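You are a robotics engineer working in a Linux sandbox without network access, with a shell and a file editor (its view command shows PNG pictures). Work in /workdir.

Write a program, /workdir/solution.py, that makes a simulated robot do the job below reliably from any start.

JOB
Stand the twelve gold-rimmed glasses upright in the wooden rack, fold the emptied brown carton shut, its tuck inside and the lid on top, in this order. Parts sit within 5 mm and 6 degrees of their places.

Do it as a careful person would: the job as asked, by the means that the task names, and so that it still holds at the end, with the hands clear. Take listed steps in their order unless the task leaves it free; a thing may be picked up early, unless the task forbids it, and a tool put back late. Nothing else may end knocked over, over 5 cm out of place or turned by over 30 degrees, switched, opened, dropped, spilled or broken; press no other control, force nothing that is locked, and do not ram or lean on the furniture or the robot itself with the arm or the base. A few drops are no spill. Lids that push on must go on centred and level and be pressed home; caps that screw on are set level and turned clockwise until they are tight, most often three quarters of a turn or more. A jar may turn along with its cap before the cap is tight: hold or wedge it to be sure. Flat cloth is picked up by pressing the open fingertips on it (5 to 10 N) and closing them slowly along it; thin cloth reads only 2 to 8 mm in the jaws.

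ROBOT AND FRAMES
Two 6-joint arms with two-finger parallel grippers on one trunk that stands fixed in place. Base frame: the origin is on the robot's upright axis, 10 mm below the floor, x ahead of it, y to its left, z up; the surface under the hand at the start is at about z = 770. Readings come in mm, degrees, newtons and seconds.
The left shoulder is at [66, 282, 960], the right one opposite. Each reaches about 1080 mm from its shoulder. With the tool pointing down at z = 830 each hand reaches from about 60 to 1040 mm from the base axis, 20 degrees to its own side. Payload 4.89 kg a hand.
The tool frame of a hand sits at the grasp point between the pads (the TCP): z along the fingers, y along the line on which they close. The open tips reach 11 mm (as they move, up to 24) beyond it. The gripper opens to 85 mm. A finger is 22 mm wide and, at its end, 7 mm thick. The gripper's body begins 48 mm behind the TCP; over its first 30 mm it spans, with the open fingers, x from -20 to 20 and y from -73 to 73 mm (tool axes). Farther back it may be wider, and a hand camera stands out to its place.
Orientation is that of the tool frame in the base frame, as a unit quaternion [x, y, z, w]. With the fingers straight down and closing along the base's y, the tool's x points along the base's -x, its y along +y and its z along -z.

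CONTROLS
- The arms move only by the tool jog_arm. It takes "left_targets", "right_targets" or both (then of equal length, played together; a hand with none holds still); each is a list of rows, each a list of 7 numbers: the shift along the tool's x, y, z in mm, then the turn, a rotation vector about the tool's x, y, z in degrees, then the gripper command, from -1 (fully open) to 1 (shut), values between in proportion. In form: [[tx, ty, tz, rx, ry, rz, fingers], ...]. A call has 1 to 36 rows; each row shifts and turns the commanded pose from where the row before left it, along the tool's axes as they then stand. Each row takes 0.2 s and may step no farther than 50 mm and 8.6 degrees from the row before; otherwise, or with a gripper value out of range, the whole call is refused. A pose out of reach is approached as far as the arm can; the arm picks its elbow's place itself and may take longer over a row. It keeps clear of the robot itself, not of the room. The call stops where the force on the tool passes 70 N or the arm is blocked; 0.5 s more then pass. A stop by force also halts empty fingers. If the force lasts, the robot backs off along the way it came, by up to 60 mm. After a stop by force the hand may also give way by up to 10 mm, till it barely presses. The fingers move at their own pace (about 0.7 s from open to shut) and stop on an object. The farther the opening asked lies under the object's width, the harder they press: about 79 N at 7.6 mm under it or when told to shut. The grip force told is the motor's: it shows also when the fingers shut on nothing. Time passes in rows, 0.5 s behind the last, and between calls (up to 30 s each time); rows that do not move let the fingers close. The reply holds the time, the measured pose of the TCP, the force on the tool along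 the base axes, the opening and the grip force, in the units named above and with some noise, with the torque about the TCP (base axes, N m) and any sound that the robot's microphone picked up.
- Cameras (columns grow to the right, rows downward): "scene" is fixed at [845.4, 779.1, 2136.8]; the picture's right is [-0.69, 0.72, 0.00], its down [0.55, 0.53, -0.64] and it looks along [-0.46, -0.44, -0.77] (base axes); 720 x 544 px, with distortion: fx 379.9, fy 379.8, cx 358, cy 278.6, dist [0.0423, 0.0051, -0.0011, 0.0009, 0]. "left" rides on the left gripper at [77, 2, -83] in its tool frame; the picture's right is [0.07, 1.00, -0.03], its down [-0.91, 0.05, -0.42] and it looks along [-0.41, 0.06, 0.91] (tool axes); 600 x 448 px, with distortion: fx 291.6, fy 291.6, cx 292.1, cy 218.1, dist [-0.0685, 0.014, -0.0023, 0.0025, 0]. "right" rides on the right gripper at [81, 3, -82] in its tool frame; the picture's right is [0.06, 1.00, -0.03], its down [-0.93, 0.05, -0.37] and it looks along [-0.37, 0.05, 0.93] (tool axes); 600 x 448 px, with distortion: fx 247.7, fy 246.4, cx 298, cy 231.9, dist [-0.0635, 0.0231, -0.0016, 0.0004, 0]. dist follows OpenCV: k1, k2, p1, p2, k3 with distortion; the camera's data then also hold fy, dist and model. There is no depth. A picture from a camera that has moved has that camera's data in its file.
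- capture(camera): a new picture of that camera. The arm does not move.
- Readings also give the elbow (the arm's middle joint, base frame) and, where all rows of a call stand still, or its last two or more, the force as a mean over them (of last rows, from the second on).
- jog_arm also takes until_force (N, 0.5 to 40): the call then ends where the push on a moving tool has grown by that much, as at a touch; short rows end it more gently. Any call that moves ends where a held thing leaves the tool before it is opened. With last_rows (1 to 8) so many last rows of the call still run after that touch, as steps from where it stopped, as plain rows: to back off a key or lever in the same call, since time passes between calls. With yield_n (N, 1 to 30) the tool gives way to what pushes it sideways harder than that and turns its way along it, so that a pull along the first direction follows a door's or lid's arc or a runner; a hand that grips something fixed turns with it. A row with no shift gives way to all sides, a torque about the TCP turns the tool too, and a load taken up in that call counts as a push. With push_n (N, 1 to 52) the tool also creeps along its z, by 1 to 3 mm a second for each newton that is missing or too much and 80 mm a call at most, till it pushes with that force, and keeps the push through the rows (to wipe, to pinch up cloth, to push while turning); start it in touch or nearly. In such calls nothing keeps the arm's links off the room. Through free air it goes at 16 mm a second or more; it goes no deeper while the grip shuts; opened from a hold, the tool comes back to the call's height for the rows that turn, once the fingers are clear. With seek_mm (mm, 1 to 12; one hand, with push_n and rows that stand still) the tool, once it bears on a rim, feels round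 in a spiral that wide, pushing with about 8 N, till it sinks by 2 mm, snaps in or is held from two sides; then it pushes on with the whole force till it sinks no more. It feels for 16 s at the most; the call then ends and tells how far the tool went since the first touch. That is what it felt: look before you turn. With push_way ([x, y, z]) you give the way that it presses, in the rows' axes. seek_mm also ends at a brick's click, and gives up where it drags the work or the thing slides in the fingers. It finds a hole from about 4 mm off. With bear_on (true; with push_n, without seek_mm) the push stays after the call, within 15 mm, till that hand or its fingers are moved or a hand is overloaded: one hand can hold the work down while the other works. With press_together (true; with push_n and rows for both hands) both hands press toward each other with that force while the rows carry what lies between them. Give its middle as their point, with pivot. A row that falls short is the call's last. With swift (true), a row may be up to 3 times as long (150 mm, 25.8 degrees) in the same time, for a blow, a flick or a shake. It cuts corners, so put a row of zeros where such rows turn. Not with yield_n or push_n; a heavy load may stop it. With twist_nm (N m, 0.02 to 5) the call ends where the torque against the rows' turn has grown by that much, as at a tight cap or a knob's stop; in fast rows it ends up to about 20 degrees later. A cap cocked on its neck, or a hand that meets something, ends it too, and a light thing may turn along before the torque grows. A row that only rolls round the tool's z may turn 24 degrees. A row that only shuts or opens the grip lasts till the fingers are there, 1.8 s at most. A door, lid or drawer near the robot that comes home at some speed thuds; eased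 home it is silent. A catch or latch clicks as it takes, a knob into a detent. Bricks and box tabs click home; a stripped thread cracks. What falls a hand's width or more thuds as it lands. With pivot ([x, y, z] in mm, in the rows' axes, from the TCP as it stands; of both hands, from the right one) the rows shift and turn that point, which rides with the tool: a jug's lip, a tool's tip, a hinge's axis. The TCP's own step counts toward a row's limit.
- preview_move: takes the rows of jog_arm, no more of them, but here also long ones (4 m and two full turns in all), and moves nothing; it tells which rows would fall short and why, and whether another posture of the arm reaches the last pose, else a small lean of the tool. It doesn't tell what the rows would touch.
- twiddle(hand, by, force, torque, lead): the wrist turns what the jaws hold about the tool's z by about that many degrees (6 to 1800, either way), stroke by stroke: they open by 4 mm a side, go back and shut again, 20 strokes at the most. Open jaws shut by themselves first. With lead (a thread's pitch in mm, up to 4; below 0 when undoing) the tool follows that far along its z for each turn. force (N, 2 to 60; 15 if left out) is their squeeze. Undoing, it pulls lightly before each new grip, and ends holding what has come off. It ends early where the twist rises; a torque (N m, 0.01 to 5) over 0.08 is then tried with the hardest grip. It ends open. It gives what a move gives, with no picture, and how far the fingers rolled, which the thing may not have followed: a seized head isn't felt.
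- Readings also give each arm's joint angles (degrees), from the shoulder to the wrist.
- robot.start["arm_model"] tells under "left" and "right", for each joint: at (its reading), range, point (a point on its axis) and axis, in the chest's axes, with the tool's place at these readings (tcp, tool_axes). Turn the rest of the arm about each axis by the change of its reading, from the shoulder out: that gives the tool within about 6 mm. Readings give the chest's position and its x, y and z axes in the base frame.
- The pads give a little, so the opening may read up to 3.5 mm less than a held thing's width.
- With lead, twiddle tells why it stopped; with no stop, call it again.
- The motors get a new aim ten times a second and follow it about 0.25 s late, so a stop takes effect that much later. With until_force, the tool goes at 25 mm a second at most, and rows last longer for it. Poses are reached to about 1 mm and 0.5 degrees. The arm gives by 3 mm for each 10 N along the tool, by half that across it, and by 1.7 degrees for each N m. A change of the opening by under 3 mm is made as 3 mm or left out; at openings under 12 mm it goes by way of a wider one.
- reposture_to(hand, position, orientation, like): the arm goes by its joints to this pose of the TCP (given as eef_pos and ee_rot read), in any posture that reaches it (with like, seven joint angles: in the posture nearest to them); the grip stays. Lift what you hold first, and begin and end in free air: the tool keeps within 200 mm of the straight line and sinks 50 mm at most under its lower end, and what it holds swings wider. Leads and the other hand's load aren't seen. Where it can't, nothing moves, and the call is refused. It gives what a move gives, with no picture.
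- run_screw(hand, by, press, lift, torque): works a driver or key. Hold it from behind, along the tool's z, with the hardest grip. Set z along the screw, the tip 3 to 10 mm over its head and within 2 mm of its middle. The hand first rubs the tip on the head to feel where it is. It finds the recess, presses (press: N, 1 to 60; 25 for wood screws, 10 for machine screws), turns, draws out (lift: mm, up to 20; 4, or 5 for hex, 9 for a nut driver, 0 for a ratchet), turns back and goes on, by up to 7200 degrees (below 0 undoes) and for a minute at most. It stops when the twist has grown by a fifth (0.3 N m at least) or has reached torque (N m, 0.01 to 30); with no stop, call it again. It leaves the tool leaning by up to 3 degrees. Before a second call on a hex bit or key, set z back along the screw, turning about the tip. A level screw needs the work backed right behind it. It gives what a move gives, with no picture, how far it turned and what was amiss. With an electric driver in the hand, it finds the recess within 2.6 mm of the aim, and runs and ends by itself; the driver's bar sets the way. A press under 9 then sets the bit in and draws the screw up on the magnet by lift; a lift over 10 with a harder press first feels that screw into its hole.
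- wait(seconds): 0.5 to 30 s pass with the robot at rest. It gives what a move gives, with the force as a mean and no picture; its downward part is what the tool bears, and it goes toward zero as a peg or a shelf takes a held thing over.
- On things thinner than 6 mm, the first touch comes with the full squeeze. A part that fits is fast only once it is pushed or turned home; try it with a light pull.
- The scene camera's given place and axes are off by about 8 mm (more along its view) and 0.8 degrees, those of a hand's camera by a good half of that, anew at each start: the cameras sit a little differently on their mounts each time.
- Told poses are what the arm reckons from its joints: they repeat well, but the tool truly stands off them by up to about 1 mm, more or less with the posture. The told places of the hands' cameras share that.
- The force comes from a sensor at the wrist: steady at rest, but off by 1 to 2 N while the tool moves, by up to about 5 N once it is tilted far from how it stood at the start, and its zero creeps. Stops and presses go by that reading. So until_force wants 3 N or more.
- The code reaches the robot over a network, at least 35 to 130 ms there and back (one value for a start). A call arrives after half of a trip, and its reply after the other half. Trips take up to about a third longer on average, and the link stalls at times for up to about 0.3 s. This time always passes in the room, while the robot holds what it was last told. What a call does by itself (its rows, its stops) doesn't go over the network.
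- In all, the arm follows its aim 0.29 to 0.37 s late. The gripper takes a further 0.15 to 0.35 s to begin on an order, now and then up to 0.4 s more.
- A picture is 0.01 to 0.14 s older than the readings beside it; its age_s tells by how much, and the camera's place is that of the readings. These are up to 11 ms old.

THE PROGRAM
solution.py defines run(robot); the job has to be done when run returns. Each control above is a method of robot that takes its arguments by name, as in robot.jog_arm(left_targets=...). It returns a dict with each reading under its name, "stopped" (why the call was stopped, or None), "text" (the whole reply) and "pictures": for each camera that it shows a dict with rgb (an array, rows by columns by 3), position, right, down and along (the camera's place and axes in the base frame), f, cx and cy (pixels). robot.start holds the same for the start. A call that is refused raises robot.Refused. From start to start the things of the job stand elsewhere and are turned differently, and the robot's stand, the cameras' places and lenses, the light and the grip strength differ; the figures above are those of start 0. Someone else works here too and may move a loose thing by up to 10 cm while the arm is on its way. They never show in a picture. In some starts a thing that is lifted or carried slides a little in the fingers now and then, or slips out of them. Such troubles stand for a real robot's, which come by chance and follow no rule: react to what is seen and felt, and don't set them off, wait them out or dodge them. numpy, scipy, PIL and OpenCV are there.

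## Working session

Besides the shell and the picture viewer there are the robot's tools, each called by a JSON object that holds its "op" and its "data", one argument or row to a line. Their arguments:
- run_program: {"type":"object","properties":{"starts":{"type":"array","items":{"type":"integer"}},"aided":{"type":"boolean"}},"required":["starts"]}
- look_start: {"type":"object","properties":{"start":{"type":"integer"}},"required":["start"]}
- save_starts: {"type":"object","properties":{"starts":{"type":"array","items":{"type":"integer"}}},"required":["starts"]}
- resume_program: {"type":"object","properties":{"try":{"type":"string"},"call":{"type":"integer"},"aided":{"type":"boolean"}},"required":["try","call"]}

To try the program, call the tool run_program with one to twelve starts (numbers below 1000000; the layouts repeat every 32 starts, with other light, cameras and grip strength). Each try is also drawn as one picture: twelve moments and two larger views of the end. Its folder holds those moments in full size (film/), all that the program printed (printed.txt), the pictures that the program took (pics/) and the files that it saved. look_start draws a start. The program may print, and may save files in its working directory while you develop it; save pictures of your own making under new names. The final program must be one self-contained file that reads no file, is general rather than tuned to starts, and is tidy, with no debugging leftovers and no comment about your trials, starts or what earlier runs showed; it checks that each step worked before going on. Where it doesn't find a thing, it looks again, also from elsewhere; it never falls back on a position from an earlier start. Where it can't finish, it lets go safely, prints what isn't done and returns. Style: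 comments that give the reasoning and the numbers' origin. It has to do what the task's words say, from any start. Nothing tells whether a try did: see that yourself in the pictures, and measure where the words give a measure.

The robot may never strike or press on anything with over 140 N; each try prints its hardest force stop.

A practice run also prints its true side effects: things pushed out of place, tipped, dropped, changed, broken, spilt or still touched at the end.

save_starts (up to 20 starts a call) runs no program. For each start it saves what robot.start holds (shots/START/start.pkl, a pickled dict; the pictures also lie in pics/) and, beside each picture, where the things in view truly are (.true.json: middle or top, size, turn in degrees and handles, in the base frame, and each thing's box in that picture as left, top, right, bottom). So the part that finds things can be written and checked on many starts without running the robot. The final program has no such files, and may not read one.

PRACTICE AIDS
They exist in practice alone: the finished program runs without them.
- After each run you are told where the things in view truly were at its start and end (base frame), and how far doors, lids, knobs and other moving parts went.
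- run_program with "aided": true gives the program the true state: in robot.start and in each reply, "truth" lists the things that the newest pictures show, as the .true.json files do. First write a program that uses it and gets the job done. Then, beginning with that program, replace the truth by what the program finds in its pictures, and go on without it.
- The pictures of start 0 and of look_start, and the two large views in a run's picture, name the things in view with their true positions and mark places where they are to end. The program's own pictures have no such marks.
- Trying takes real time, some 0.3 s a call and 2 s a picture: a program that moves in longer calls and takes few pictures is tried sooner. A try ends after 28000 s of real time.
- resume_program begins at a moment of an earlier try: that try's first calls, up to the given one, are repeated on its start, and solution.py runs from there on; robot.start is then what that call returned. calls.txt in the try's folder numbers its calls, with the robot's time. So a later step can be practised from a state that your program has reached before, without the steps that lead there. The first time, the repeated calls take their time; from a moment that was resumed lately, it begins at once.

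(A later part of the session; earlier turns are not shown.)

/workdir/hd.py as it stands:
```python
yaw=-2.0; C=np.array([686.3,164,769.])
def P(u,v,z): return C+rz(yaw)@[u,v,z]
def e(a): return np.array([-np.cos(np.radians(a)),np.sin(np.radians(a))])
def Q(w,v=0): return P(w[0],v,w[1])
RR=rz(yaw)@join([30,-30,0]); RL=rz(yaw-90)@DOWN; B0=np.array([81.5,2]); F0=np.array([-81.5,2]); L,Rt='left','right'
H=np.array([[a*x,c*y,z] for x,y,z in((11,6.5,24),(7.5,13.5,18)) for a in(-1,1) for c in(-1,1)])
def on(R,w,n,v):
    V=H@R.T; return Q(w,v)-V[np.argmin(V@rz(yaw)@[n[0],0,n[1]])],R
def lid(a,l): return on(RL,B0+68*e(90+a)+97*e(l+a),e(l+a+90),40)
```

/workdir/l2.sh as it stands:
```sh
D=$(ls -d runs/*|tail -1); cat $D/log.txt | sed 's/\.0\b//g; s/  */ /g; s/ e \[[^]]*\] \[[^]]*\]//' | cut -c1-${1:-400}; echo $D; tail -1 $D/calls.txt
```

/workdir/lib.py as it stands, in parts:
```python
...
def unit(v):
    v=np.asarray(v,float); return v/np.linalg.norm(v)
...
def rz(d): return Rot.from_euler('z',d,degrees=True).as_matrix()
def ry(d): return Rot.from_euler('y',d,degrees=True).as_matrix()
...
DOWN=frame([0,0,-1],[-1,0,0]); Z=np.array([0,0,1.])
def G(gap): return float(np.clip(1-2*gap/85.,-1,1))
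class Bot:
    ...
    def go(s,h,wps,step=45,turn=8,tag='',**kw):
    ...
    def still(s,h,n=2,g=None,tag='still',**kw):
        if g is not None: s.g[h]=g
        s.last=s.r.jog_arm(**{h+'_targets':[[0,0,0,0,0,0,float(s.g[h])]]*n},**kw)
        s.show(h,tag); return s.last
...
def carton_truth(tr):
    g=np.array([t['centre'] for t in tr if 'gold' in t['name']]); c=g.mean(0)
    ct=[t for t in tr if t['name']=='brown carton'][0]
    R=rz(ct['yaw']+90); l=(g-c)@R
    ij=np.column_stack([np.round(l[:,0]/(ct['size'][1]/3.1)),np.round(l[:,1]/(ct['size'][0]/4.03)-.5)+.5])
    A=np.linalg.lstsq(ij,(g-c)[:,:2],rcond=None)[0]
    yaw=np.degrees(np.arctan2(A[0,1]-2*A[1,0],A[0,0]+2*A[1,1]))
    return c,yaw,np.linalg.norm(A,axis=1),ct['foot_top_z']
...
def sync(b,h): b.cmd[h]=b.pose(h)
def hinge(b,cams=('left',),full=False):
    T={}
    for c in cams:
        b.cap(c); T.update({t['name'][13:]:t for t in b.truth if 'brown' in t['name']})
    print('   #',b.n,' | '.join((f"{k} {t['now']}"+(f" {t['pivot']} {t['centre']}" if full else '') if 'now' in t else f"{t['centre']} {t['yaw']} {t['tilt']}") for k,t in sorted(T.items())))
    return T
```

{"op": "run_program", "data": {
  "starts": [13,26,31],
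  "aided": true
}}

```text
start 13: the program ran to its end; ended at 231 s after 105 calls; force stops 0; side effects: none; picture: runs/037_start13/film.png
truly, at the start (base frame, mm): wooden glass rack middle [685.0, -52.0, 776.0], turned -64.0 degrees; gold-rimmed shot glass middle [733.0, 324.0, 801.0], turned -72.0 degrees; gold-rimmed shot glass middle [748.0, 276.0, 801.0], turned -72.0 degrees; gold-rimmed shot glass middle [764.0, 227.0, 801.0], turned -72.0 degrees; gold-rimmed shot glass middle [779.0, 178.0, 801.0], turned -72.0 degrees; gold-rimmed shot glass middle [683.0, 308.0, 801.0], turned -72.0 degrees; gold-rimmed shot glass middle [698.0, 260.0, 801.0], turned -72.0 degrees; gold-rimmed shot glass middle [714.0, 211.0, 801.0], turned -72.0 degrees; gold-rimmed shot glass middle [729.0, 162.0, 801.0], turned -72.0 degrees; gold-rimmed shot glass middle [633.0, 293.0, 801.0], turned -72.0 degrees; gold-rimmed shot glass middle [648.0, 244.0, 801.0], turned -72.0 degrees; gold-rimmed shot glass middle [664.0, 195.0, 801.0], turned -72.0 degrees; gold-rimmed shot glass middle [679.0, 146.0, 801.0], turned -72.0 degrees; brown carton middle [706.0, 235.0, 800.0], turned -72.0 degrees; kitchen scale middle [594.0, 500.0, 776.0], turned -91.0 degrees; kitchen scale tare button middle [507.0, 447.0, 786.0], slid to -0.0 (shut 0.0, open 2.0)
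truly, at the end (base frame, mm): wooden glass rack middle [685.0, -52.0, 776.0], turned -64.0 degrees; gold-rimmed shot glass middle [733.0, 324.0, 801.0], turned -72.0 degrees; gold-rimmed shot glass middle [683.0, 308.0, 801.0], turned -72.0 degrees; gold-rimmed shot glass middle [714.0, 211.0, 801.0], turned -72.0 degrees; gold-rimmed shot glass middle [729.0, 162.0, 801.0], turned -72.0 degrees; gold-rimmed shot glass middle [633.0, 292.0, 801.0], turned -72.0 degrees; gold-rimmed shot glass middle [648.0, 244.0, 801.0], turned -72.0 degrees; gold-rimmed shot glass middle [663.0, 195.0, 801.0], turned -72.0 degrees; gold-rimmed shot glass middle [679.0, 146.0, 801.0], turned -72.0 degrees; brown carton middle [706.0, 235.0, 800.0], turned -72.0 degrees; brown carton lid middle [764.0, 254.0, 859.0], turned to 0.0 degrees (shut 0.0, open 100.0); brown carton back wall middle [799.0, 265.0, 799.0], turned to 29.9 degrees (shut 0.0, open 90.0); spare carton front wall middle [813.0, 471.0, 802.0], turned to -0.0 degrees (shut 0.0, open 90.0); spare carton top flap middle [830.0, 491.0, 835.0], turned to -0.0 degrees (shut 0.0, open 100.0); brown carton front wall middle [598.0, 201.0, 769.0], turned to 90.0 degrees (shut 0.0, open 90.0); kitchen scale middle [594.0, 500.0, 776.0], turned -91.0 degrees
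truly, parts that move: kitchen scale tare button slides from 0 (shut) to 2 (open) mm: -0 at the start, -0 to -0 on the way, -0 at the end; brown carton lid turns from 0 (shut) to 100 (open) degrees: 60 at the start, -0 to 61 on the way, 0 at the end; brown carton back wall turns from 0 (shut) to 90 (open) degrees: 40.1 at the start, -0 to 40.7 on the way, 29.9 at the end; spare carton front wall turns from 0 (shut) to 90 (open) degrees: -0 at the start, -0 to -0 on the way, -0 at the end; spare carton top flap turns from 0 (shut) to 100 (open) degrees: -0 at the start, -0 to -0 on the way, -0 at the end; brown carton front wall turns from 0 (shut) to 90 (open) degrees: 90 at the start, 90 to 90 on the way, 90 at the end

start 26: the program ran to its end; ended at 237 s after 105 calls; force stops 0; side effects: none; picture: runs/037_start26/film.png
truly, at the start (base frame, mm): wooden glass rack middle [672.0, -36.0, 775.0], turned -97.0 degrees; gold-rimmed shot glass middle [775.0, 340.0, 801.0], turned -87.0 degrees; gold-rimmed shot glass middle [778.0, 286.0, 801.0], turned -87.0 degrees; gold-rimmed shot glass middle [781.0, 232.0, 801.0], turned -87.0 degrees; gold-rimmed shot glass middle [783.0, 178.0, 801.0], turned -87.0 degrees; gold-rimmed shot glass middle [720.0, 337.0, 801.0], turned -87.0 degrees; gold-rimmed shot glass middle [722.0, 283.0, 801.0], turned -87.0 degrees; gold-rimmed shot glass middle [725.0, 229.0, 801.0], turned -87.0 degrees; gold-rimmed shot glass middle [728.0, 175.0, 801.0], turned -87.0 degrees; gold-rimmed shot glass middle [664.0, 334.0, 801.0], turned -87.0 degrees; gold-rimmed shot glass middle [667.0, 280.0, 801.0], turned -87.0 degrees; gold-rimmed shot glass middle [670.0, 226.0, 801.0], turned -87.0 degrees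; gold-rimmed shot glass middle [672.0, 173.0, 801.0], turned -87.0 degrees; brown carton middle [724.0, 256.0, 800.0], turned -87.0 degrees; spare carton top flap middle [794.0, 534.0, 837.0], turned to -0.0 degrees (shut 0.0, open 100.0); spare carton front wall middle [766.0, 535.0, 803.0], turned to -0.0 degrees (shut 0.0, open 90.0)
truly, at the end (base frame, mm): wooden glass rack middle [672.0, -36.0, 775.0], turned -97.0 degrees; gold-rimmed shot glass middle [664.0, 334.0, 801.0], turned -87.0 degrees; gold-rimmed shot glass middle [667.0, 280.0, 801.0], turned -87.0 degrees; gold-rimmed shot glass middle [669.0, 226.0, 801.0], turned -87.0 degrees; gold-rimmed shot glass middle [672.0, 173.0, 801.0], turned -87.0 degrees; brown carton middle [723.0, 256.0, 800.0], turned -87.0 degrees; brown carton lid middle [751.0, 258.0, 846.0], turned to -0.0 degrees (shut 0.0, open 100.0); brown carton back wall middle [812.0, 261.0, 804.0], turned to 5.6 degrees (shut 0.0, open 90.0); spare carton top flap middle [794.0, 534.0, 837.0], turned to -0.0 degrees (shut 0.0, open 100.0); spare carton lid middle [871.0, 530.0, 839.0], turned to -0.0 degrees (shut 0.0, open 100.0); spare carton front wall middle [766.0, 535.0, 803.0], turned to -0.0 degrees (shut 0.0, open 90.0); brown carton front wall middle [604.0, 250.0, 768.0], turned to 90.0 degrees (shut 0.0, open 90.0); spare carton middle [852.0, 531.0, 800.0], turned -92.0 degrees; spare carton back wall middle [937.0, 528.0, 804.0], turned to -0.0 degrees (shut 0.0, open 90.0); brown carton top flap middle [542.0, 247.0, 768.0], turned to 90.0 degrees (shut 0.0, open 100.0); brown carton slotted tuck middle [521.0, 246.0, 776.0], turned to 40.3 degrees (shut 0.0, open 80.0)
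truly, parts that move: spare carton top flap turns from 0 (shut) to 100 (open) degrees: -0 at the start, -0 to -0 on the way, -0 at the end; spare carton front wall turns from 0 (shut) to 90 (open) degrees: -0 at the start, -0 to -0 on the way, -0 at the end; brown carton lid turns from 0 (shut) to 100 (open) degrees: 60 at the start, 0 to 63.5 on the way, -0 at the end; brown carton back wall turns from 0 (shut) to 90 (open) degrees: 40.2 at the start, -0 to 40.4 on the way, 5.6 at the end; spare carton lid turns from 0 (shut) to 100 (open) degrees: -0 at the start, -0 to -0 on the way, -0 at the end; brown carton front wall turns from 0 (shut) to 90 (open) degrees: 90 at the start, 90 to 90 on the way, 90 at the end; spare carton back wall turns from 0 (shut) to 90 (open) degrees: -0 at the start, -0 to -0 on the way, -0 at the end; brown carton top flap turns from 0 (shut) to 100 (open) degrees: 90 at the start, 90 to 90 on the way, 90 at the end

start 31: the program ran to its end; ended at 227 s after 105 calls; force stops 0; side effects: none; picture: runs/037_start31/film.png
truly, at the start (base frame, mm): wooden glass rack middle [679.0, -31.0, 765.0], turned -88.0 degrees; gold-rimmed shot glass middle [770.0, 324.0, 791.0], turned -101.0 degrees; gold-rimmed shot glass middle [760.0, 271.0, 791.0], turned -101.0 degrees; gold-rimmed shot glass middle [750.0, 218.0, 791.0], turned -101.0 degrees; gold-rimmed shot glass middle [740.0, 165.0, 791.0], turned -101.0 degrees; gold-rimmed shot glass middle [716.0, 334.0, 791.0], turned -101.0 degrees; gold-rimmed shot glass middle [706.0, 281.0, 791.0], turned -101.0 degrees; gold-rimmed shot glass middle [696.0, 228.0, 791.0], turned -101.0 degrees; gold-rimmed shot glass middle [686.0, 175.0, 791.0], turned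 -101.0 degrees; gold-rimmed shot glass middle [661.0, 344.0, 791.0], turned -101.0 degrees; gold-rimmed shot glass middle [651.0, 291.0, 791.0], turned -101.0 degrees; gold-rimmed shot glass middle [641.0, 238.0, 791.0], turned -101.0 degrees; gold-rimmed shot glass middle [631.0, 185.0, 791.0], turned -101.0 degrees; brown carton middle [701.0, 255.0, 790.0], turned -101.0 degrees; brown carton slotted tuck middle [501.0, 292.0, 768.0], turned to 40.0 degrees (shut 0.0, open 80.0); brown carton top flap middle [522.0, 288.0, 759.0], turned to 87.1 degrees (shut 0.0, open 100.0)
truly, at the end (base frame, mm): wooden glass rack middle [679.0, -31.0, 765.0], turned -88.0 degrees; gold-rimmed shot glass middle [661.0, 345.0, 791.0], turned -101.0 degrees; gold-rimmed shot glass middle [651.0, 292.0, 791.0], turned -101.0 degrees; gold-rimmed shot glass middle [641.0, 239.0, 791.0], turned -101.0 degrees; gold-rimmed shot glass middle [631.0, 186.0, 791.0], turned -101.0 degrees; brown carton middle [701.0, 255.0, 790.0], turned -101.0 degrees; brown carton lid middle [726.0, 250.0, 834.0], turned to -0.0 degrees (shut 0.0, open 100.0); brown carton back wall middle [787.0, 239.0, 793.0], turned to 4.5 degrees (shut 0.0, open 90.0); shot glass middle [889.0, 433.0, 791.0], turned 113.0 degrees; brown carton front wall middle [583.0, 277.0, 757.0], turned to 90.0 degrees (shut 0.0, open 90.0); spare carton lid middle [883.0, 522.0, 829.0], turned to -0.0 degrees (shut 0.0, open 100.0); spare carton top flap middle [811.0, 548.0, 826.0], turned to -0.0 degrees (shut 0.0, open 100.0); spare carton middle [865.0, 528.0, 790.0], turned -110.0 degrees; brown carton top flap middle [521.0, 289.0, 757.0], turned to 90.0 degrees (shut 0.0, open 100.0); spare carton back wall middle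 [945.0, 499.0, 793.0], turned to -0.0 degrees (shut 0.0, open 90.0); brown carton slotted tuck middle [501.0, 293.0, 765.0], turned to 40.3 degrees (shut 0.0, open 80.0)
truly, parts that move: brown carton slotted tuck turns from 0 (shut) to 80 (open) degrees: 40 at the start, 40 to 40.3 on the way, 40.3 at the end; brown carton top flap turns from 0 (shut) to 100 (open) degrees: 87.1 at the start, 87.1 to 90 on the way, 90 at the end; brown carton lid turns from 0 (shut) to 100 (open) degrees: 60 at the start, 0 to 63.7 on the way, -0 at the end; brown carton back wall turns from 0 (shut) to 90 (open) degrees: 40.2 at the start, -0 to 40.4 on the way, 4.5 at the end; brown carton front wall turns from 0 (shut) to 90 (open) degrees: 90 at the start, 90 to 90 on the way, 90 at the end; spare carton lid turns from 0 (shut) to 100 (open) degrees: -0 at the start, -0 to -0 on the way, -0 at the end; spare carton top flap turns from 0 (shut) to 100 (open) degrees: -0 at the start, -0 to -0 on the way, -0 at the end; spare carton back wall turns from 0 (shut) to 90 (open) degrees: -0 at the start, -0 to -0 on the way, -0 at the end
```

```bash
cd /workdir && for d in runs/037*; do echo $d; grep '##' $d/log.txt | tr '\n' ' '; echo; done
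```

```text
runs/037_start13
## 48 (40.1, 48.2) (40.1, 48.2) ## 43 (40.1, 43.5) (40.1, 43.5) ## 38 (40.0, 38.7) (40.0, 60.7) ## 33 (40.0, 34.0) (40.0, 61.0) ## 28 (40.0, 29.3) (40.0, 60.7) ## 45 (40.0, 45.6) (40.1, 60.8) ## 20 (40.0, 21.3) (40.1, 53.7) ## 10 (40.0, 10.5) (40.0, 37.4) ## 0 (40.0, 0.1) (40.0, 11.3) ## 25 (25.1, 0.0) (25.1, 0.0) ## 20 (19.6, -0.0) (40.0, 7.5) ## 15 (14.9, -0.0) (40.6, 8.1) ## 10 (9.7, -0.0) (38.9, 5.8) ## 25 (24.9, -0.0) (38.9, 5.9) ## 0 (-0.0, -0.0) (29.9, 0.0) 
runs/037_start26
## 48 (40.2, 48.1) (40.2, 48.1) ## 43 (40.1, 43.6) (40.1, 43.6) ## 38 (40.1, 38.6) (40.2, 62.6) ## 33 (40.1, 33.9) (40.2, 63.4) ## 28 (40.2, 28.9) (40.2, 63.4) ## 45 (40.3, 45.2) (40.3, 63.5) ## 20 (40.3, 21.0) (40.4, 55.1) ## 10 (40.4, 10.8) (40.4, 30.4) ## 0 (40.3, 0.1) (40.3, 0.1) ## 25 (25.0, -0.0) (25.0, -0.0) ## 20 (20.1, -0.0) (36.1, -0.0) ## 15 (14.9, -0.0) (34.9, -0.0) ## 10 (9.3, -0.0) (32.0, -0.0) ## 25 (25.2, -0.0) (32.0, -0.0) ## 0 (-0.0, -0.0) (5.6, -0.0) 
runs/037_start31
## 48 (40.2, 48.1) (40.2, 48.1) ## 43 (40.1, 43.3) (40.1, 43.3) ## 38 (40.1, 38.3) (40.2, 62.7) ## 33 (40.2, 33.8) (40.2, 63.5) ## 28 (40.2, 29.1) (40.3, 63.6) ## 45 (40.3, 45.1) (40.4, 63.7) ## 20 (40.4, 20.4) (40.4, 54.8) ## 10 (40.4, 10.6) (40.4, 30.1) ## 0 (40.2, -0.0) (40.2, 0.0) ## 25 (25.2, -0.0) (25.2, -0.0) ## 20 (20.2, -0.0) (36.1, -0.0) ## 15 (14.8, -0.0) (34.8, -0.0) ## 10 (9.5, -0.0) (32.0, -0.0) ## 25 (24.8, -0.0) (32.0, -0.0) ## 0 (-0.0, -0.0) (4.5, -0.0) 
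```

```bash
cd /workdir && cat > e23.py <<'E'
yaw=2.; C=np.array([688.5,168,769.])
def run(robot):
    b=Bot(robot); b.g={L:1,Rt:1}
    W=lambda d:[float(x) for x in RR.T@rz(yaw)@unit(d)]
    b.go(Rt,[on(RR,[-100,90],[0,1],-85)]); sync(b,Rt)
    for v in (-90,-60,-30,0,30,60,90):
        b.go(Rt,[on(RR,[-76,78],[0,1],v),on(RR,[-76,70],[0,1],v)],step=10); p=b.cmd[Rt][0]
        b.still(Rt,20,push_n=40,push_way=W([0,0,-1]))
        if v in(0,90): hinge(b,(Rt,),True)
        sync(b,Rt); b.go(Rt,[(p+25*Z,RR)],step=8); sync(b,Rt)
    b.go(Rt,[(p+[-120,-150,100],RR)],step=15)
    p=b.cmd[L][0]; b.go(L,[(p+25*Z,RL)],step=2);  b.go(L,[(p+120*Z,RL)],step=8); robot.wait(seconds=5); hinge(b,(L,Rt),True)
E
cat lib.py hd.py e23.py > solution.py
```

```text
(no output)
```

{"op": "resume_program", "data": {
  "try": "runs/031_start0",
  "call": 376,
  "aided": true
}}

```text
start 0: the program ran to its end; ended at 771 s after 30 calls; force stops 0; side effects: none; picture: runs/038_start0/film.png
truly, at the start (base frame, mm): wooden glass rack middle [694.0, -105.0, 778.0], turned -74.0 degrees; gold-rimmed shot glass middle [853.0, 236.0, 803.0], turned -93.0 degrees; gold-rimmed shot glass middle [850.0, 185.0, 803.0], turned -93.0 degrees; gold-rimmed shot glass middle [848.0, 134.0, 803.0], turned -93.0 degrees; gold-rimmed shot glass middle [845.0, 82.0, 803.0], turned -93.0 degrees; gold-rimmed shot glass middle [800.0, 239.0, 803.0], turned -93.0 degrees; gold-rimmed shot glass middle [798.0, 188.0, 803.0], turned -93.0 degrees; gold-rimmed shot glass middle [795.0, 136.0, 803.0], turned -93.0 degrees; gold-rimmed shot glass middle [792.0, 85.0, 803.0], turned -93.0 degrees; gold-rimmed shot glass middle [748.0, 242.0, 803.0], turned -93.0 degrees; gold-rimmed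 shot glass middle [745.0, 190.0, 803.0], turned -93.0 degrees; gold-rimmed shot glass middle [742.0, 139.0, 803.0], turned -93.0 degrees; gold-rimmed shot glass middle [739.0, 88.0, 803.0], turned -93.0 degrees; brown carton middle [796.0, 162.0, 802.0], turned -93.0 degrees; kitchen scale tare button middle [664.0, 374.0, 789.0], slid to -0.0 (shut 0.0, open 2.0); brown carton slotted tuck middle [604.0, 172.0, 782.0], turned to 40.0 degrees (shut 0.0, open 80.0)
truly, at the end (base frame, mm): wooden glass rack middle [694.0, -106.0, 778.0], turned -74.0 degrees; gold-rimmed shot glass middle [687.0, -76.0, 809.0], turned -94.0 degrees; gold-rimmed shot glass middle [719.0, -196.0, 809.0], turned 65.0 degrees; gold-rimmed shot glass middle [645.0, -153.0, 809.0], turned -94.0 degrees; gold-rimmed shot glass middle [659.0, -212.0, 809.0], turned 70.0 degrees; gold-rimmed shot glass middle [702.0, -136.0, 809.0], turned 63.0 degrees; gold-rimmed shot glass middle [625.0, -93.0, 809.0], turned -94.0 degrees; gold-rimmed shot glass middle [780.0, -178.0, 809.0], turned 64.0 degrees; gold-rimmed shot glass middle [726.0, 0.0, 809.0], turned -94.0 degrees; gold-rimmed shot glass middle [611.0, -34.0, 809.0], turned -94.0 degrees; gold-rimmed shot glass middle [763.0, -118.0, 809.0], turned 65.0 degrees; gold-rimmed shot glass middle [666.0, -17.0, 809.0], turned -94.0 degrees; gold-rimmed shot glass middle [745.0, -58.0, 809.0], turned 68.0 degrees; brown carton middle [688.0, 168.0, 802.0], turned -88.0 degrees; brown carton lid middle [748.0, 171.0, 861.0], turned to 0.0 degrees (shut 0.0, open 100.0); brown carton slotted tuck middle [504.0, 160.0, 811.0], turned to 0.4 degrees (shut 0.0, open 80.0)
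truly, parts that move: kitchen scale tare button slides from 0 (shut) to 2 (open) mm: -0 at the start, -0 to -0 on the way, -0 at the end; brown carton slotted tuck turns from 0 (shut) to 80 (open) degrees: 40 at the start, 0.4 to 40 on the way, 0.4 at the end; brown carton lid turns from 0 (shut) to 100 (open) degrees: -0 at the start, -0 to -0 on the way, 0 at the end; brown carton top flap turns from 0 (shut) to 100 (open) degrees: -0 at the start, -0 to 54 on the way, 54 at the end; brown carton front wall turns from 0 (shut) to 90 (open) degrees: 0.4 at the start, -0 to 0.4 on the way, -0 at the end; brown carton back wall turns from 0 (shut) to 90 (open) degrees: 4.7 at the start, 4.7 to 4.7 on the way, 4.7 at the end
```

```bash
cd /workdir && sh l2.sh 200 | grep -v '^go.*[0-9}] *$'
```

```text
still r t 703.1 [613.1 67.6 860. ] F [-3.59, -6.38, 34.3] gap 0 62.9 
still r t 711.1 [611.8 97.5 859.9] F [-4.07, -7.18, 34.47] gap 0 62.3 
still r t 719.2 [610.7 127.7 860. ] F [-2.7, -5.57, 34.16] gap 0 62.8 
still r t 727.2 [609.5 157.9 860. ] F [-1.87, -5.72, 34.04] gap 0 62.4 
 # 1 [691, 168, 802] -87 0 | front wall -0 [610, 164, 771] [610, 164, 804] | top flap -0 [610, 164, 837] [636, 165, 837]
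still r t 735.3 [608.9 188.2 859.9] F [-2.87, -5.48, 34.18] gap 0 63.2 
still r t 744.2 [608.2 218.4 859.9] F [-2, -5.44, 34.24] gap 0 62.8 
still r t 752.6 [607. 247.7 859.8] F [-2.8, -5.87, 33.7] gap 0 62.8 
 # 2 [691, 168, 802] -88 0 | lid -0 [772, 171, 839] [710, 169, 839] | top flap -0 [610, 165, 837] [636, 166, 837]
 # 4 [688, 168, 802] -88 0 | lid 0 [802, 173, 831] [748, 171, 861] | slotted tuck 0.4 [498, 160, 803] [504, 160, 811]
runs/038_start0
406 770.6 s capture
```

```bash
cd /workdir && for r in 020 021; do sed 's/\.0\b//g; s/  */ /g; s/ e \[[^]]*\] \[[^]]*\]//' runs/${r}_start0/log.txt | head -22 | cut -c1-150; tail -22 runs/${r}_start0/solution.py | head -13 | cut -c1-220; done
```

```text
go r t 518.9 [730.4 -20.1 930.9] F [0.3, -3.1, -0.4] gap 85.1 0.1 
go l t 522.1 [596.6 176.6 860.8] F [0.2, 0.4, -0.5] gap 40.3 0 
go l t 525.1 [596.8 176.7 802. ] F [-0.1, 0.3, 2.8] gap 1.5 71.6 
 # 1 [797, 147, 802] -91 0 | slotted tuck 0.9 | top flap 91.2
go l t 528.5 [655.4 175.8 869.5] F [0.6, -0.8, 0.2] gap 1.5 71.5 
 # 2 [797, 147, 802] -91 0 | slotted tuck 5.3 [629, 151, 851] [637, 151, 857] | top flap 77.3 [663, 151, 811] [646, 151, 831]
go l t 530.3 [684.7 175.5 888.9] F [0.9, -0.3, -0.1] gap 20.1 0.1 
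 # 3 [797, 147, 802] -91 0 | front wall 90 | top flap 77.5
REACH l t 536.4 [605. 154.6 939. ] F [0.8, 1.3, -0.4] gap 50.2 0.1 {'left hand out of reach, approached as far as the arm can': 'row 26 (row 26: joint
go l t 536.4 [605. 154.6 939. ] F [0.8, 1.3, -0.4] gap 50.2 0.1 {'left hand out of reach, approached as far as the arm can': 'row 26 (row 26: joint 6 
 # 4 [797, 147, 802] -91 0 | slotted tuck 5.4 | top flap 77.5
REACH l t 537.6 [605.9 155.2 935.9] F [0.8, 1, -0.5] gap 50.2 0.1 {'left hand out of reach, approached as far as the arm can': 'row 1 (row 1: joint 6 
go l t 537.6 [605.9 155.2 935.9] F [0.8, 1, -0.5] gap 50.2 0.1 {'left hand out of reach, approached as far as the arm can': 'row 1 (row 1: joint 6 at 
 # 5 [797, 147, 802] -91 0 | slotted tuck 5.4 | top flap 77.5
REACH l t 538.7 [608.6 156.6 933.7] F [0.4, 1.3, -0.8] gap 50.2 0.1 {'left hand out of reach, approached as far as the arm can': 'row 1 (row 1: joint 
go l t 538.7 [608.6 156.6 933.7] F [0.4, 1.3, -0.8] gap 50.2 0.1 {'left hand out of reach, approached as far as the arm can': 'row 1 (row 1: joint 6 a
 # 6 [797, 147, 802] -91 0 | slotted tuck 5.4 | top flap 77.5
REACH l t 539.9 [613.1 157.4 931.4] F [0.4, 1.2, -0.7] gap 50.2 0.1 {'left hand out of reach, approached as far as the arm can': 'row 1 (row 1: joint 
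go l t 539.9 [613.1 157.4 931.4] F [0.4, 1.2, -0.7] gap 50.2 0.1 {'left hand out of reach, approached as far as the arm can': 'row 1 (row 1: joint 6 a
 # 7 [797, 147, 802] -91 0 | slotted tuck 5.4 | top flap 77.5
REACH l t 541 [623.4 159.5 926.6] F [0.3, 1.3, -0.6] gap 50.2 0 {'left hand out of reach, approached as far as the arm can': 'row 1 (row 1: joint 6 at
go l t 541 [623.4 159.5 926.6] F [0.3, 1.3, -0.6] gap 50.2 0 {'left hand out of reach, approached as far as the arm can': 'row 1 (row 1: joint 6 at it
    R=lean(yaw,30); g=50
    def touch(w,n):
        n3=rz(yaw)@[n[0],0,n[1]]; c=min([R@[s,0,tip(g)] for s in(-11,11)],key=lambda c:c@n3)
        return Q(w+n*.8)-c,R
    def front(a,f,out=0): return touch(F0+65.5*e(a)+42*e(a+f)+out*e(a+f-90),e(a+f-90))
    p=front(35,20,25)[0]
    b.go(L,[(P(-130,0,170),rz(45)@DOWN,G(g)),(np.r_[p[:2],769+170],R),(p,R)]); sync(b,L); hinge(b,(L,))
    b.go(L,[front(a,20) for a in np.linspace(35,65,6)]); hinge(b,(Rt,))
    b.go(L,[front(a,20) for a in np.linspace(65,90,6)]); hinge(b,(Rt,))
    b.go(L,[front(90,f) for f in np.linspace(20,55,6)]); hinge(b,(Rt,))
    b.go(L,[front(90,f) for f in np.linspace(55,90,6)]); hinge(b,(Rt,),True)
    b.go(L,[(b.cmd[L][0]-6*Z,R)],step=2,until_force=4); b.go(L,[(b.cmd[L][0]+60*Z,R)]); T=hinge(b,(L,Rt,),True)
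    def edge(a,l,out=0):
go r t 518.9 [730.4 -20.1 930.9] F [0.3, -3.1, -0.4] gap 85.1 0.1 
go l t 522.1 [596.9 176.7 860.8] F [0.1, 0.6, -0.3] gap 40.3 0 
go l t 525.1 [596.7 176.7 801.8] F [0.4, 0.7, 1.6] gap 1.5 71.6 
 # 1 [797, 147, 802] -91 0 | slotted tuck 0.9 | top flap 91.2
go l t 528 [629.9 176.6 830. ] F [0.5, -0.2, 0.1] gap 1.5 71.5 
 # 2 [802, 147, 803] -91 0 | slotted tuck 10.8 [609, 152, 806] [616, 152, 814] | top flap 68.3 [655, 151, 780] [632, 151, 793]
go l t 529.8 [652.7 176.2 857.2] F [0.6, -0.4, -0.2] gap 20.1 0.1 
 # 3 [802, 147, 802] -91 0 | slotted tuck 10.7 | top flap 68.3
go l t 533.7 [580.2 152.7 874.6] F [0.7, 1.5, -0.5] gap 50.2 0.1 
 # 4 [802, 147, 802] -91 0 | slotted tuck 10.7 | top flap 68.3
go l t 535.6 [590.1 151.9 804.2] F [0.7, 1.6, -0.8] gap 50.2 0.1 
go l t 538.1 [627.8 151.2 824.8] F [0, 1.5, -0.9] gap 50.2 0.1 
 # 5 [835, 146, 802] -91 0 | slotted tuck 10.7 | top flap 67
go l t 540.2 [657.5 150. 852.9] F [0.5, 1.7, -1.3] gap 50.2 0.1 
 # 6 [850, 146, 802] -91 0 | slotted tuck 10.7 | top flap 60.8
go l t 542.3 [697.5 149.3 862.2] F [0.7, 1.2, -0.9] gap 50.2 0 
 # 7 [883, 146, 802] -91 0 | slotted tuck 10.7 | top flap 85.9
go l t 544.5 [755.5 147.3 860.6] F [0.4, 1.6, -0.7] gap 50.2 0.1 
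 # 8 [883, 146, 802] -91 0 | front wall 90 [802, 148, 771] [769, 148, 771] | top flap 85.9 [736, 149, 771] [710, 149, 773]
go l t 546 [755.4 147.4 854.5] F [0.7, 1.2, -0.5] gap 50.2 0.1 
go l t 547.2 [755.4 147.4 914.7] F [0.2, 0.9, -0.9] gap 50.2 0.1 
 # 10 [883, 146, 802] -91 0 | front wall 90 [802, 148, 771] [769, 148, 771] | slotted tuck 10.7 [683, 150, 775] [686, 150, 785]
    R=rz(yaw)@ry(-30)@DOWN; g=50
    def touch(w,n):
        n3=rz(yaw)@[n[0],0,n[1]]; c=min([R@[s,0,tip(g)] for s in(-11,11)],key=lambda c:c@n3)
        return Q(w+n*.8)-c,R
    def front(a,f,out=0): return touch(F0+65.5*e(a)+42*e(a+f)+out*e(a+f-90),e(a+f-90))
    p=front(0,45,12)[0]
    b.go(L,[(P(-130,0,170),rz(45)@DOWN,G(g)),(p+[-10,0,70],R)]); sync(b,L); hinge(b,(L,)); b.go(L,[(p+[-10,0,0],R),(p,R)],step=20)
    b.go(L,[front(0,a) for a in np.linspace(45,90,8)]); hinge(b,(Rt,))
    b.go(L,[front(a,90) for a in np.linspace(0,30,6)]); hinge(b,(Rt,))
    b.go(L,[front(f,90) for f in np.linspace(30,60,6)]); hinge(b,(Rt,))
    b.go(L,[front(f,90) for f in np.linspace(60,90,6)]); hinge(b,(Rt,),True)
    b.go(L,[(b.cmd[L][0]-6*Z,R)],step=2,until_force=4); b.go(L,[(b.cmd[L][0]+60*Z,R)]); T=hinge(b,(L,Rt,),True)
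    def edge(a,l,out=0):
```

```bash
cd /workdir && cat > e24.py <<'E'
def run(robot):
    global yaw,C
    b=Bot(robot)
    c,yaw,pitch,(z0,z1)=carton_truth(robot.start['truth']); sc=pitch[1]/51.3; C=np.r_[c[:2],z0]
    RL=rz(yaw-90)@DOWN
    b.go(Rt,[([420,-350,1000],rz(-90)@DOWN)])
    b.go(L,[on(RL,[-235,100],[-1,0],20)+(1,)]); sync(b,L)
    def tk(u):
        p=Q([u-7,24+8],25); return p,RL
    b.go(L,[tk(-230)]); b.go(L,[tk(-204)],step=3); hinge(b,(L,)); b.go(L,[tk(-230)],step=3); robot.wait(seconds=2); hinge(b,(L,))
    def pin(a,l,r=112): return Q(sc*(B0+68*e(90+a)+r*e(l+a)),50),rz(yaw)@ry(l+a-90)@rz(-90)@DOWN
    b.go(L,[(Q([-200,260],50),RL),pin(40,60,190)+(G(40),)]); sync(b,L)
    b.go(L,[pin(40,60),pin(40,60)+(1,)],step=20); hinge(b,(L,))
    for l0,l1 in ((60,25),):
        b.go(L,[pin(40,l) for l in np.linspace(l0,l1,12)]); b.still(L,5); hinge(b,(L,))
        b.go(L,[pin(40,l1)+(G(40),),pin(40,l1,180)],step=10); robot.wait(seconds=3); hinge(b,(L,))
E
cat lib.py hd.py e24.py > solution.py
```

```text
(no output)
```

{"op": "run_program", "data": {
  "starts": [13],
  "aided": true
}}

```text
start 13: the program ran to its end; ended at 34 s after 17 calls; force stops 0; side effects: none; picture: runs/039_start13/film.png
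truly, at the start (base frame, mm): wooden glass rack middle [685.0, -52.0, 776.0], turned -64.0 degrees; gold-rimmed shot glass middle [733.0, 324.0, 801.0], turned -72.0 degrees; gold-rimmed shot glass middle [748.0, 276.0, 801.0], turned -72.0 degrees; gold-rimmed shot glass middle [764.0, 227.0, 801.0], turned -72.0 degrees; gold-rimmed shot glass middle [779.0, 178.0, 801.0], turned -72.0 degrees; gold-rimmed shot glass middle [683.0, 308.0, 801.0], turned -72.0 degrees; gold-rimmed shot glass middle [698.0, 260.0, 801.0], turned -72.0 degrees; gold-rimmed shot glass middle [714.0, 211.0, 801.0], turned -72.0 degrees; gold-rimmed shot glass middle [729.0, 162.0, 801.0], turned -72.0 degrees; gold-rimmed shot glass middle [633.0, 293.0, 801.0], turned -72.0 degrees; gold-rimmed shot glass middle [648.0, 244.0, 801.0], turned -72.0 degrees; gold-rimmed shot glass middle [664.0, 195.0, 801.0], turned -72.0 degrees; gold-rimmed shot glass middle [679.0, 146.0, 801.0], turned -72.0 degrees; brown carton middle [706.0, 235.0, 800.0], turned -72.0 degrees; kitchen scale middle [594.0, 500.0, 776.0], turned -91.0 degrees; kitchen scale tare button middle [507.0, 447.0, 786.0], slid to -0.0 (shut 0.0, open 2.0)
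truly, at the end (base frame, mm): wooden glass rack middle [685.0, -52.0, 776.0], turned -64.0 degrees; gold-rimmed shot glass middle [734.0, 325.0, 801.0], turned -73.0 degrees; gold-rimmed shot glass middle [749.0, 276.0, 801.0], turned -73.0 degrees; gold-rimmed shot glass middle [765.0, 227.0, 801.0], turned -73.0 degrees; gold-rimmed shot glass middle [780.0, 178.0, 801.0], turned -73.0 degrees; gold-rimmed shot glass middle [684.0, 309.0, 801.0], turned -73.0 degrees; gold-rimmed shot glass middle [699.0, 260.0, 801.0], turned -73.0 degrees; gold-rimmed shot glass middle [715.0, 211.0, 801.0], turned -73.0 degrees; gold-rimmed shot glass middle [730.0, 162.0, 801.0], turned -73.0 degrees; gold-rimmed shot glass middle [634.0, 293.0, 801.0], turned -73.0 degrees; gold-rimmed shot glass middle [649.0, 244.0, 801.0], turned -73.0 degrees; gold-rimmed shot glass middle [664.0, 195.0, 801.0], turned -73.0 degrees; gold-rimmed shot glass middle [680.0, 147.0, 801.0], turned -73.0 degrees; brown carton middle [707.0, 236.0, 800.0], turned -73.0 degrees; brown carton lid middle [835.0, 276.0, 882.0], turned to 58.3 degrees (shut 0.0, open 100.0); brown carton back wall middle [805.0, 266.0, 795.0], turned to 40.4 degrees (shut 0.0, open 90.0)
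truly, parts that move: kitchen scale tare button slides from 0 (shut) to 2 (open) mm: -0 at the start, -0 to -0 on the way, -0 at the end; brown carton slotted tuck turns from 0 (shut) to 80 (open) degrees: 40 at the start, 40 to 40 on the way, 40 at the end; brown carton top flap turns from 0 (shut) to 100 (open) degrees: 87 at the start, 87 to 87 on the way, 87 at the end; brown carton lid turns from 0 (shut) to 100 (open) degrees: 60 at the start, 24.5 to 60 on the way, 58.3 at the end; brown carton back wall turns from 0 (shut) to 90 (open) degrees: 40.1 at the start, 40.1 to 40.4 on the way, 40.4 at the end
```

```bash
cd /workdir && sh l2.sh 200
```

```text
go r t 3.2 [ 419.6 -349.9 999.8] F [0.2, 0.8, 0.3] gap 85.1 0 
go l t 6 [460.8 186.9 884.8] F [0.4, 0.2, -0.7] gap 0 50.7 
go l t 7.2 [472.4 187.8 799.1] F [1.2, -0.3, -0.4] gap 0 50.4 
go l t 9.8 [497. 195.3 799.1] F [0.5, -0.5, -0.5] gap 0 51 
 # 1 [706, 235, 800] -72 0 | slotted tuck 40 | top flap 87
go l t 12.4 [472.3 187.6 799.1] F [0.9, 0.1, -0.7] gap 0 50.5 
 # 2 [706, 235, 800] -72 0 | slotted tuck 40 | top flap 87
go l t 18.8 [ 841.6 330.5 1006.7] F [1, -0.6, -0.3] gap 40.1 0 
go l t 21.9 [828.5 326.6 931.8] F [-0.1, 0.3, -0.9] gap 2.1 76.9 
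 # 3 [706, 235, 800] -72 0 | back wall 40.3 | lid 59.7
go l t 25.2 [765.2 306.5 923.1] F [2.2, -1.4, 0] gap 2.1 76.7 
still l t 26.9 [765. 306.6 922.9] F [2.06, -1.6, -0.06] gap 2.1 76.6 
 # 4 [707, 236, 800] -73 0 | back wall 40.4 | lid 24.5
go l t 30 [737.7 297.4 984.3] F [1.9, -0.3, -0.7] gap 40.1 0.1 
 # 5 [707, 236, 800] -73 0 | back wall 40.4 | lid 58.3
runs/039_start13
17 33.6 s capture
```

```bash
cd /workdir && cat > e25.py <<'E'
def run(robot):
    global yaw,C
    b=Bot(robot)
    c,yaw,pitch,(z0,z1)=carton_truth(robot.start['truth']); sc=pitch[1]/51.3; C=np.r_[c[:2],z0]
    RL=rz(yaw-90)@DOWN
    b.go(Rt,[([420,-350,1000],rz(-90)@DOWN)])
    def pin(a,l,r=112): return Q(sc*(B0+68*e(90+a)+r*e(l+a)),0),rz(yaw)@ry(l+a-90)@rz(-90)@DOWN
    def lid(a,l): return on(RL,sc*(B0+68*e(90+a)+97*e(l+a)),e(l+a+90),50)
    b.go(L,[pin(40,60,190)+(G(40),)]); sync(b,L)
    b.go(L,[pin(40,60),pin(40,60)+(1,)],step=20)
    b.go(L,[pin(40,l) for l in np.linspace(60,23,12)])
    f=lambda a:pin(a,35-a*.3)
    b.go(L,[f(a) for a in np.linspace(40,1,12)]); b.still(L,8); hinge(b,(L,))
    for k in range(8):
        b.go(L,[f(a) for a in np.linspace(1,88,20)]); b.still(L,5)
        if k==0: hinge(b,(L,))
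        b.go(L,[f(a) for a in np.linspace(88,1,20)]); b.still(L,8)
    hinge(b,(L,))
    b.go(L,[pin(a,35-a*.8) for a in np.linspace(1,30,10)]); hinge(b,(L,))
    b.go(L,[pin(30,11)+(G(14),),pin(30,11,180)],step=10); robot.wait(seconds=3); hinge(b,(L,))
    b.go(L,[(Q([0,230],50),RL,1),(Q([170,230],50),RL),lid(50,50)]); sync(b,L)
    b.go(L,[lid(50,l) for l in np.linspace(50,0,12)]+[lid(a,0) for a in np.linspace(50,0,16)]); robot.wait(seconds=3); hinge(b,(L,))
    b.go(L,[lid(a,0) for a in np.linspace(0,50,22)]); robot.wait(seconds=3); hinge(b,(L,))
    b.go(L,[lid(a,0) for a in np.linspace(50,0,16)])
    for k in range(30): robot.wait(seconds=30)
    hinge(b,(L,))
    b.go(L,[lid(a,0) for a in np.linspace(0,50,22)]); robot.wait(seconds=3); hinge(b,(L,))
E
cat lib.py hd.py e25.py > solution.py
```

```text
(no output)
```

{"op": "run_program", "data": {
  "starts": [13],
  "aided": true
}}

```text
start 13: the program ran to its end; ended at 1090 s after 88 calls; force stops 0; side effects: none; picture: runs/040_start13/film.png
truly, at the start (base frame, mm): wooden glass rack middle [685.0, -52.0, 776.0], turned -64.0 degrees; gold-rimmed shot glass middle [733.0, 324.0, 801.0], turned -72.0 degrees; gold-rimmed shot glass middle [748.0, 276.0, 801.0], turned -72.0 degrees; gold-rimmed shot glass middle [764.0, 227.0, 801.0], turned -72.0 degrees; gold-rimmed shot glass middle [779.0, 178.0, 801.0], turned -72.0 degrees; gold-rimmed shot glass middle [683.0, 308.0, 801.0], turned -72.0 degrees; gold-rimmed shot glass middle [698.0, 260.0, 801.0], turned -72.0 degrees; gold-rimmed shot glass middle [714.0, 211.0, 801.0], turned -72.0 degrees; gold-rimmed shot glass middle [729.0, 162.0, 801.0], turned -72.0 degrees; gold-rimmed shot glass middle [633.0, 293.0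, 801.0], turned -72.0 degrees; gold-rimmed shot glass middle [648.0, 244.0, 801.0], turned -72.0 degrees; gold-rimmed shot glass middle [664.0, 195.0, 801.0], turned -72.0 degrees; gold-rimmed shot glass middle [679.0, 146.0, 801.0], turned -72.0 degrees; brown carton middle [706.0, 235.0, 800.0], turned -72.0 degrees; kitchen scale middle [594.0, 500.0, 776.0], turned -91.0 degrees; kitchen scale tare button middle [507.0, 447.0, 786.0], slid to -0.0 (shut 0.0, open 2.0)
truly, at the end (base frame, mm): wooden glass rack middle [685.0, -52.0, 776.0], turned -64.0 degrees; gold-rimmed shot glass middle [732.0, 321.0, 801.0], turned -72.0 degrees; gold-rimmed shot glass middle [748.0, 272.0, 801.0], turned -72.0 degrees; gold-rimmed shot glass middle [763.0, 224.0, 801.0], turned -72.0 degrees; gold-rimmed shot glass middle [779.0, 175.0, 801.0], turned -72.0 degrees; gold-rimmed shot glass middle [682.0, 305.0, 801.0], turned -72.0 degrees; gold-rimmed shot glass middle [698.0, 256.0, 801.0], turned -72.0 degrees; gold-rimmed shot glass middle [713.0, 208.0, 801.0], turned -72.0 degrees; gold-rimmed shot glass middle [729.0, 159.0, 801.0], turned -72.0 degrees; gold-rimmed shot glass middle [632.0, 289.0, 801.0], turned -72.0 degrees; gold-rimmed shot glass middle [648.0, 241.0, 801.0], turned -72.0 degrees; gold-rimmed shot glass middle [663.0, 192.0, 801.0], turned -72.0 degrees; gold-rimmed shot glass middle [679.0, 143.0, 801.0], turned -72.0 degrees; brown carton middle [706.0, 232.0, 800.0], turned -72.0 degrees; brown carton back wall middle [815.0, 267.0, 769.0], turned to 90.0 degrees (shut 0.0, open 90.0); brown carton lid middle [906.0, 296.0, 769.0], turned to 90.4 degrees (shut 0.0, open 100.0)
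truly, parts that move: kitchen scale tare button slides from 0 (shut) to 2 (open) mm: -0 at the start, -0 to -0 on the way, -0 at the end; brown carton lid turns from 0 (shut) to 100 (open) degrees: 60 at the start, 4.2 to 90.4 on the way, 90.4 at the end; brown carton back wall turns from 0 (shut) to 90 (open) degrees: 40.1 at the start, 0.6 to 90 on the way, 90 at the end; brown carton front wall turns from 0 (shut) to 90 (open) degrees: 90 at the start, 90 to 90 on the way, 90 at the end
```

```bash
cd /workdir && sh l2.sh 200 | grep '#\|heard\|runs'
```

```text
 # 1 [707, 235, 800] -73 0 | back wall 0.6 | lid 35.1
 # 2 [706, 235, 800] -72 0 | back wall 89 | lid 7.8
 # 3 [706, 232, 800] -72 0 | back wall 6.7 | lid 27.8
 # 4 [706, 232, 800] -72 0 | back wall 36.4 | lid 4.2
 # 5 [706, 232, 800] -72 0 | back wall 90 | front wall 90
 # 6 [706, 232, 800] -72 0 | back wall 90 | front wall 90
 # 7 [706, 232, 800] -72 0 | back wall 90 | lid 90.4
 # 8 [706, 232, 800] -72 0 | back wall 90 | front wall 90
 # 9 [706, 232, 800] -72 0 | back wall 90 | lid 90.4
runs/040_start13
```

```bash
cd /workdir && grep -n capture runs/040_start13/calls.txt | head -4; cat > e26.py <<'E'
yaw=17.8; C=np.array([705.6,232.3,767.]); sc=.995
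def run(robot):
    b=Bot(robot); b.g[L]=1
    RL=rz(yaw-90)@DOWN
    def pin(a,l,r=112): return Q(sc*(B0+68*e(90+a)+r*e(l+a)),0),rz(yaw)@ry(l+a-90)@rz(-90)@DOWN
    def lid(a,l): return on(RL,sc*(B0+68*e(90+a)+97*e(l+a)),e(l+a+90),50)
    b.go(L,[pin(1,35)+(G(14),),pin(1,35,180)],step=10); robot.wait(seconds=3); hinge(b,(L,))
    b.go(L,[(Q([0,230],50),RL,1),(Q([170,230],50),RL),lid(50,50)]); sync(b,L); hinge(b,(L,))
    b.go(L,[lid(50,l) for l in np.linspace(50,0,12)]+[lid(a,0) for a in np.linspace(50,0,16)]); robot.wait(seconds=3); hinge(b,(L,))
    b.go(L,[lid(a,0) for a in np.linspace(0,50,22)]); robot.wait(seconds=3); hinge(b,(L,))
E
cat lib.py hd.py e26.py > solution.py
```

```text
7:7 18.2 s capture
10:10 24.9 s capture
41:41 128.4 s capture
43:43 131.2 s capture
```

{"op": "resume_program", "data": {
  "try": "runs/040_start13",
  "call": 41,
  "aided": true
}}

```text
start 13: the program ran to its end; ended at 157 s after 11 calls; force stops 0; side effects: none; picture: runs/041_start13/film.png
truly, at the start (base frame, mm): wooden glass rack middle [685.0, -52.0, 776.0], turned -64.0 degrees; gold-rimmed shot glass middle [733.0, 324.0, 801.0], turned -72.0 degrees; gold-rimmed shot glass middle [748.0, 276.0, 801.0], turned -72.0 degrees; gold-rimmed shot glass middle [764.0, 227.0, 801.0], turned -72.0 degrees; gold-rimmed shot glass middle [779.0, 178.0, 801.0], turned -72.0 degrees; gold-rimmed shot glass middle [683.0, 308.0, 801.0], turned -72.0 degrees; gold-rimmed shot glass middle [698.0, 260.0, 801.0], turned -72.0 degrees; gold-rimmed shot glass middle [714.0, 211.0, 801.0], turned -72.0 degrees; gold-rimmed shot glass middle [729.0, 162.0, 801.0], turned -72.0 degrees; gold-rimmed shot glass middle [633.0, 293.0, 801.0], turned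 -72.0 degrees; gold-rimmed shot glass middle [648.0, 244.0, 801.0], turned -72.0 degrees; gold-rimmed shot glass middle [664.0, 195.0, 801.0], turned -72.0 degrees; gold-rimmed shot glass middle [679.0, 146.0, 801.0], turned -72.0 degrees; brown carton middle [706.0, 235.0, 800.0], turned -72.0 degrees; kitchen scale middle [594.0, 500.0, 776.0], turned -91.0 degrees; kitchen scale tare button middle [507.0, 447.0, 786.0], slid to -0.0 (shut 0.0, open 2.0)
truly, at the end (base frame, mm): wooden glass rack middle [685.0, -52.0, 776.0], turned -64.0 degrees; gold-rimmed shot glass middle [733.0, 321.0, 801.0], turned -72.0 degrees; gold-rimmed shot glass middle [748.0, 272.0, 801.0], turned -72.0 degrees; gold-rimmed shot glass middle [763.0, 224.0, 801.0], turned -72.0 degrees; gold-rimmed shot glass middle [779.0, 175.0, 801.0], turned -72.0 degrees; gold-rimmed shot glass middle [682.0, 305.0, 801.0], turned -72.0 degrees; gold-rimmed shot glass middle [698.0, 257.0, 801.0], turned -72.0 degrees; gold-rimmed shot glass middle [713.0, 208.0, 801.0], turned -72.0 degrees; gold-rimmed shot glass middle [729.0, 159.0, 801.0], turned -72.0 degrees; gold-rimmed shot glass middle [632.0, 289.0, 801.0], turned -72.0 degrees; gold-rimmed shot glass middle [648.0, 241.0, 801.0], turned -72.0 degrees; gold-rimmed shot glass middle [663.0, 192.0, 801.0], turned -72.0 degrees; gold-rimmed shot glass middle [679.0, 143.0, 801.0], turned -72.0 degrees; brown carton middle [706.0, 232.0, 800.0], turned -72.0 degrees; brown carton back wall middle [815.0, 267.0, 769.0], turned to 90.0 degrees (shut 0.0, open 90.0); spare carton front wall middle [813.0, 471.0, 802.0], turned to -0.0 degrees (shut 0.0, open 90.0)
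truly, parts that move: kitchen scale tare button slides from 0 (shut) to 2 (open) mm: -0 at the start, -0 to -0 on the way, -0 at the end; brown carton lid turns from 0 (shut) to 100 (open) degrees: 60 at the start, 6.5 to 90.4 on the way, 90.4 at the end; brown carton back wall turns from 0 (shut) to 90 (open) degrees: 40.1 at the start, 0.6 to 90 on the way, 90 at the end; brown carton front wall turns from 0 (shut) to 90 (open) degrees: 90 at the start, 90 to 90 on the way, 90 at the end; brown carton top flap turns from 0 (shut) to 100 (open) degrees: 89.8 at the start, 89.8 to 89.8 on the way, 89.8 at the end; spare carton front wall turns from 0 (shut) to 90 (open) degrees: -0 at the start, -0 to -0 on the way, -0 at the end
```

```bash
cd /workdir && sh l2.sh 200 | grep '#\|heard\|runs'
```

```text
 # 1 [706, 232, 800] -72 0 | front wall 90 | top flap 89.8
 # 2 [706, 232, 800] -72 0 | back wall 90 | lid 90.4
 # 3 [706, 232, 800] -72 0 | back wall 90 | front wall 90
 # 4 [706, 232, 800] -72 0 | back wall 90
runs/041_start13
```

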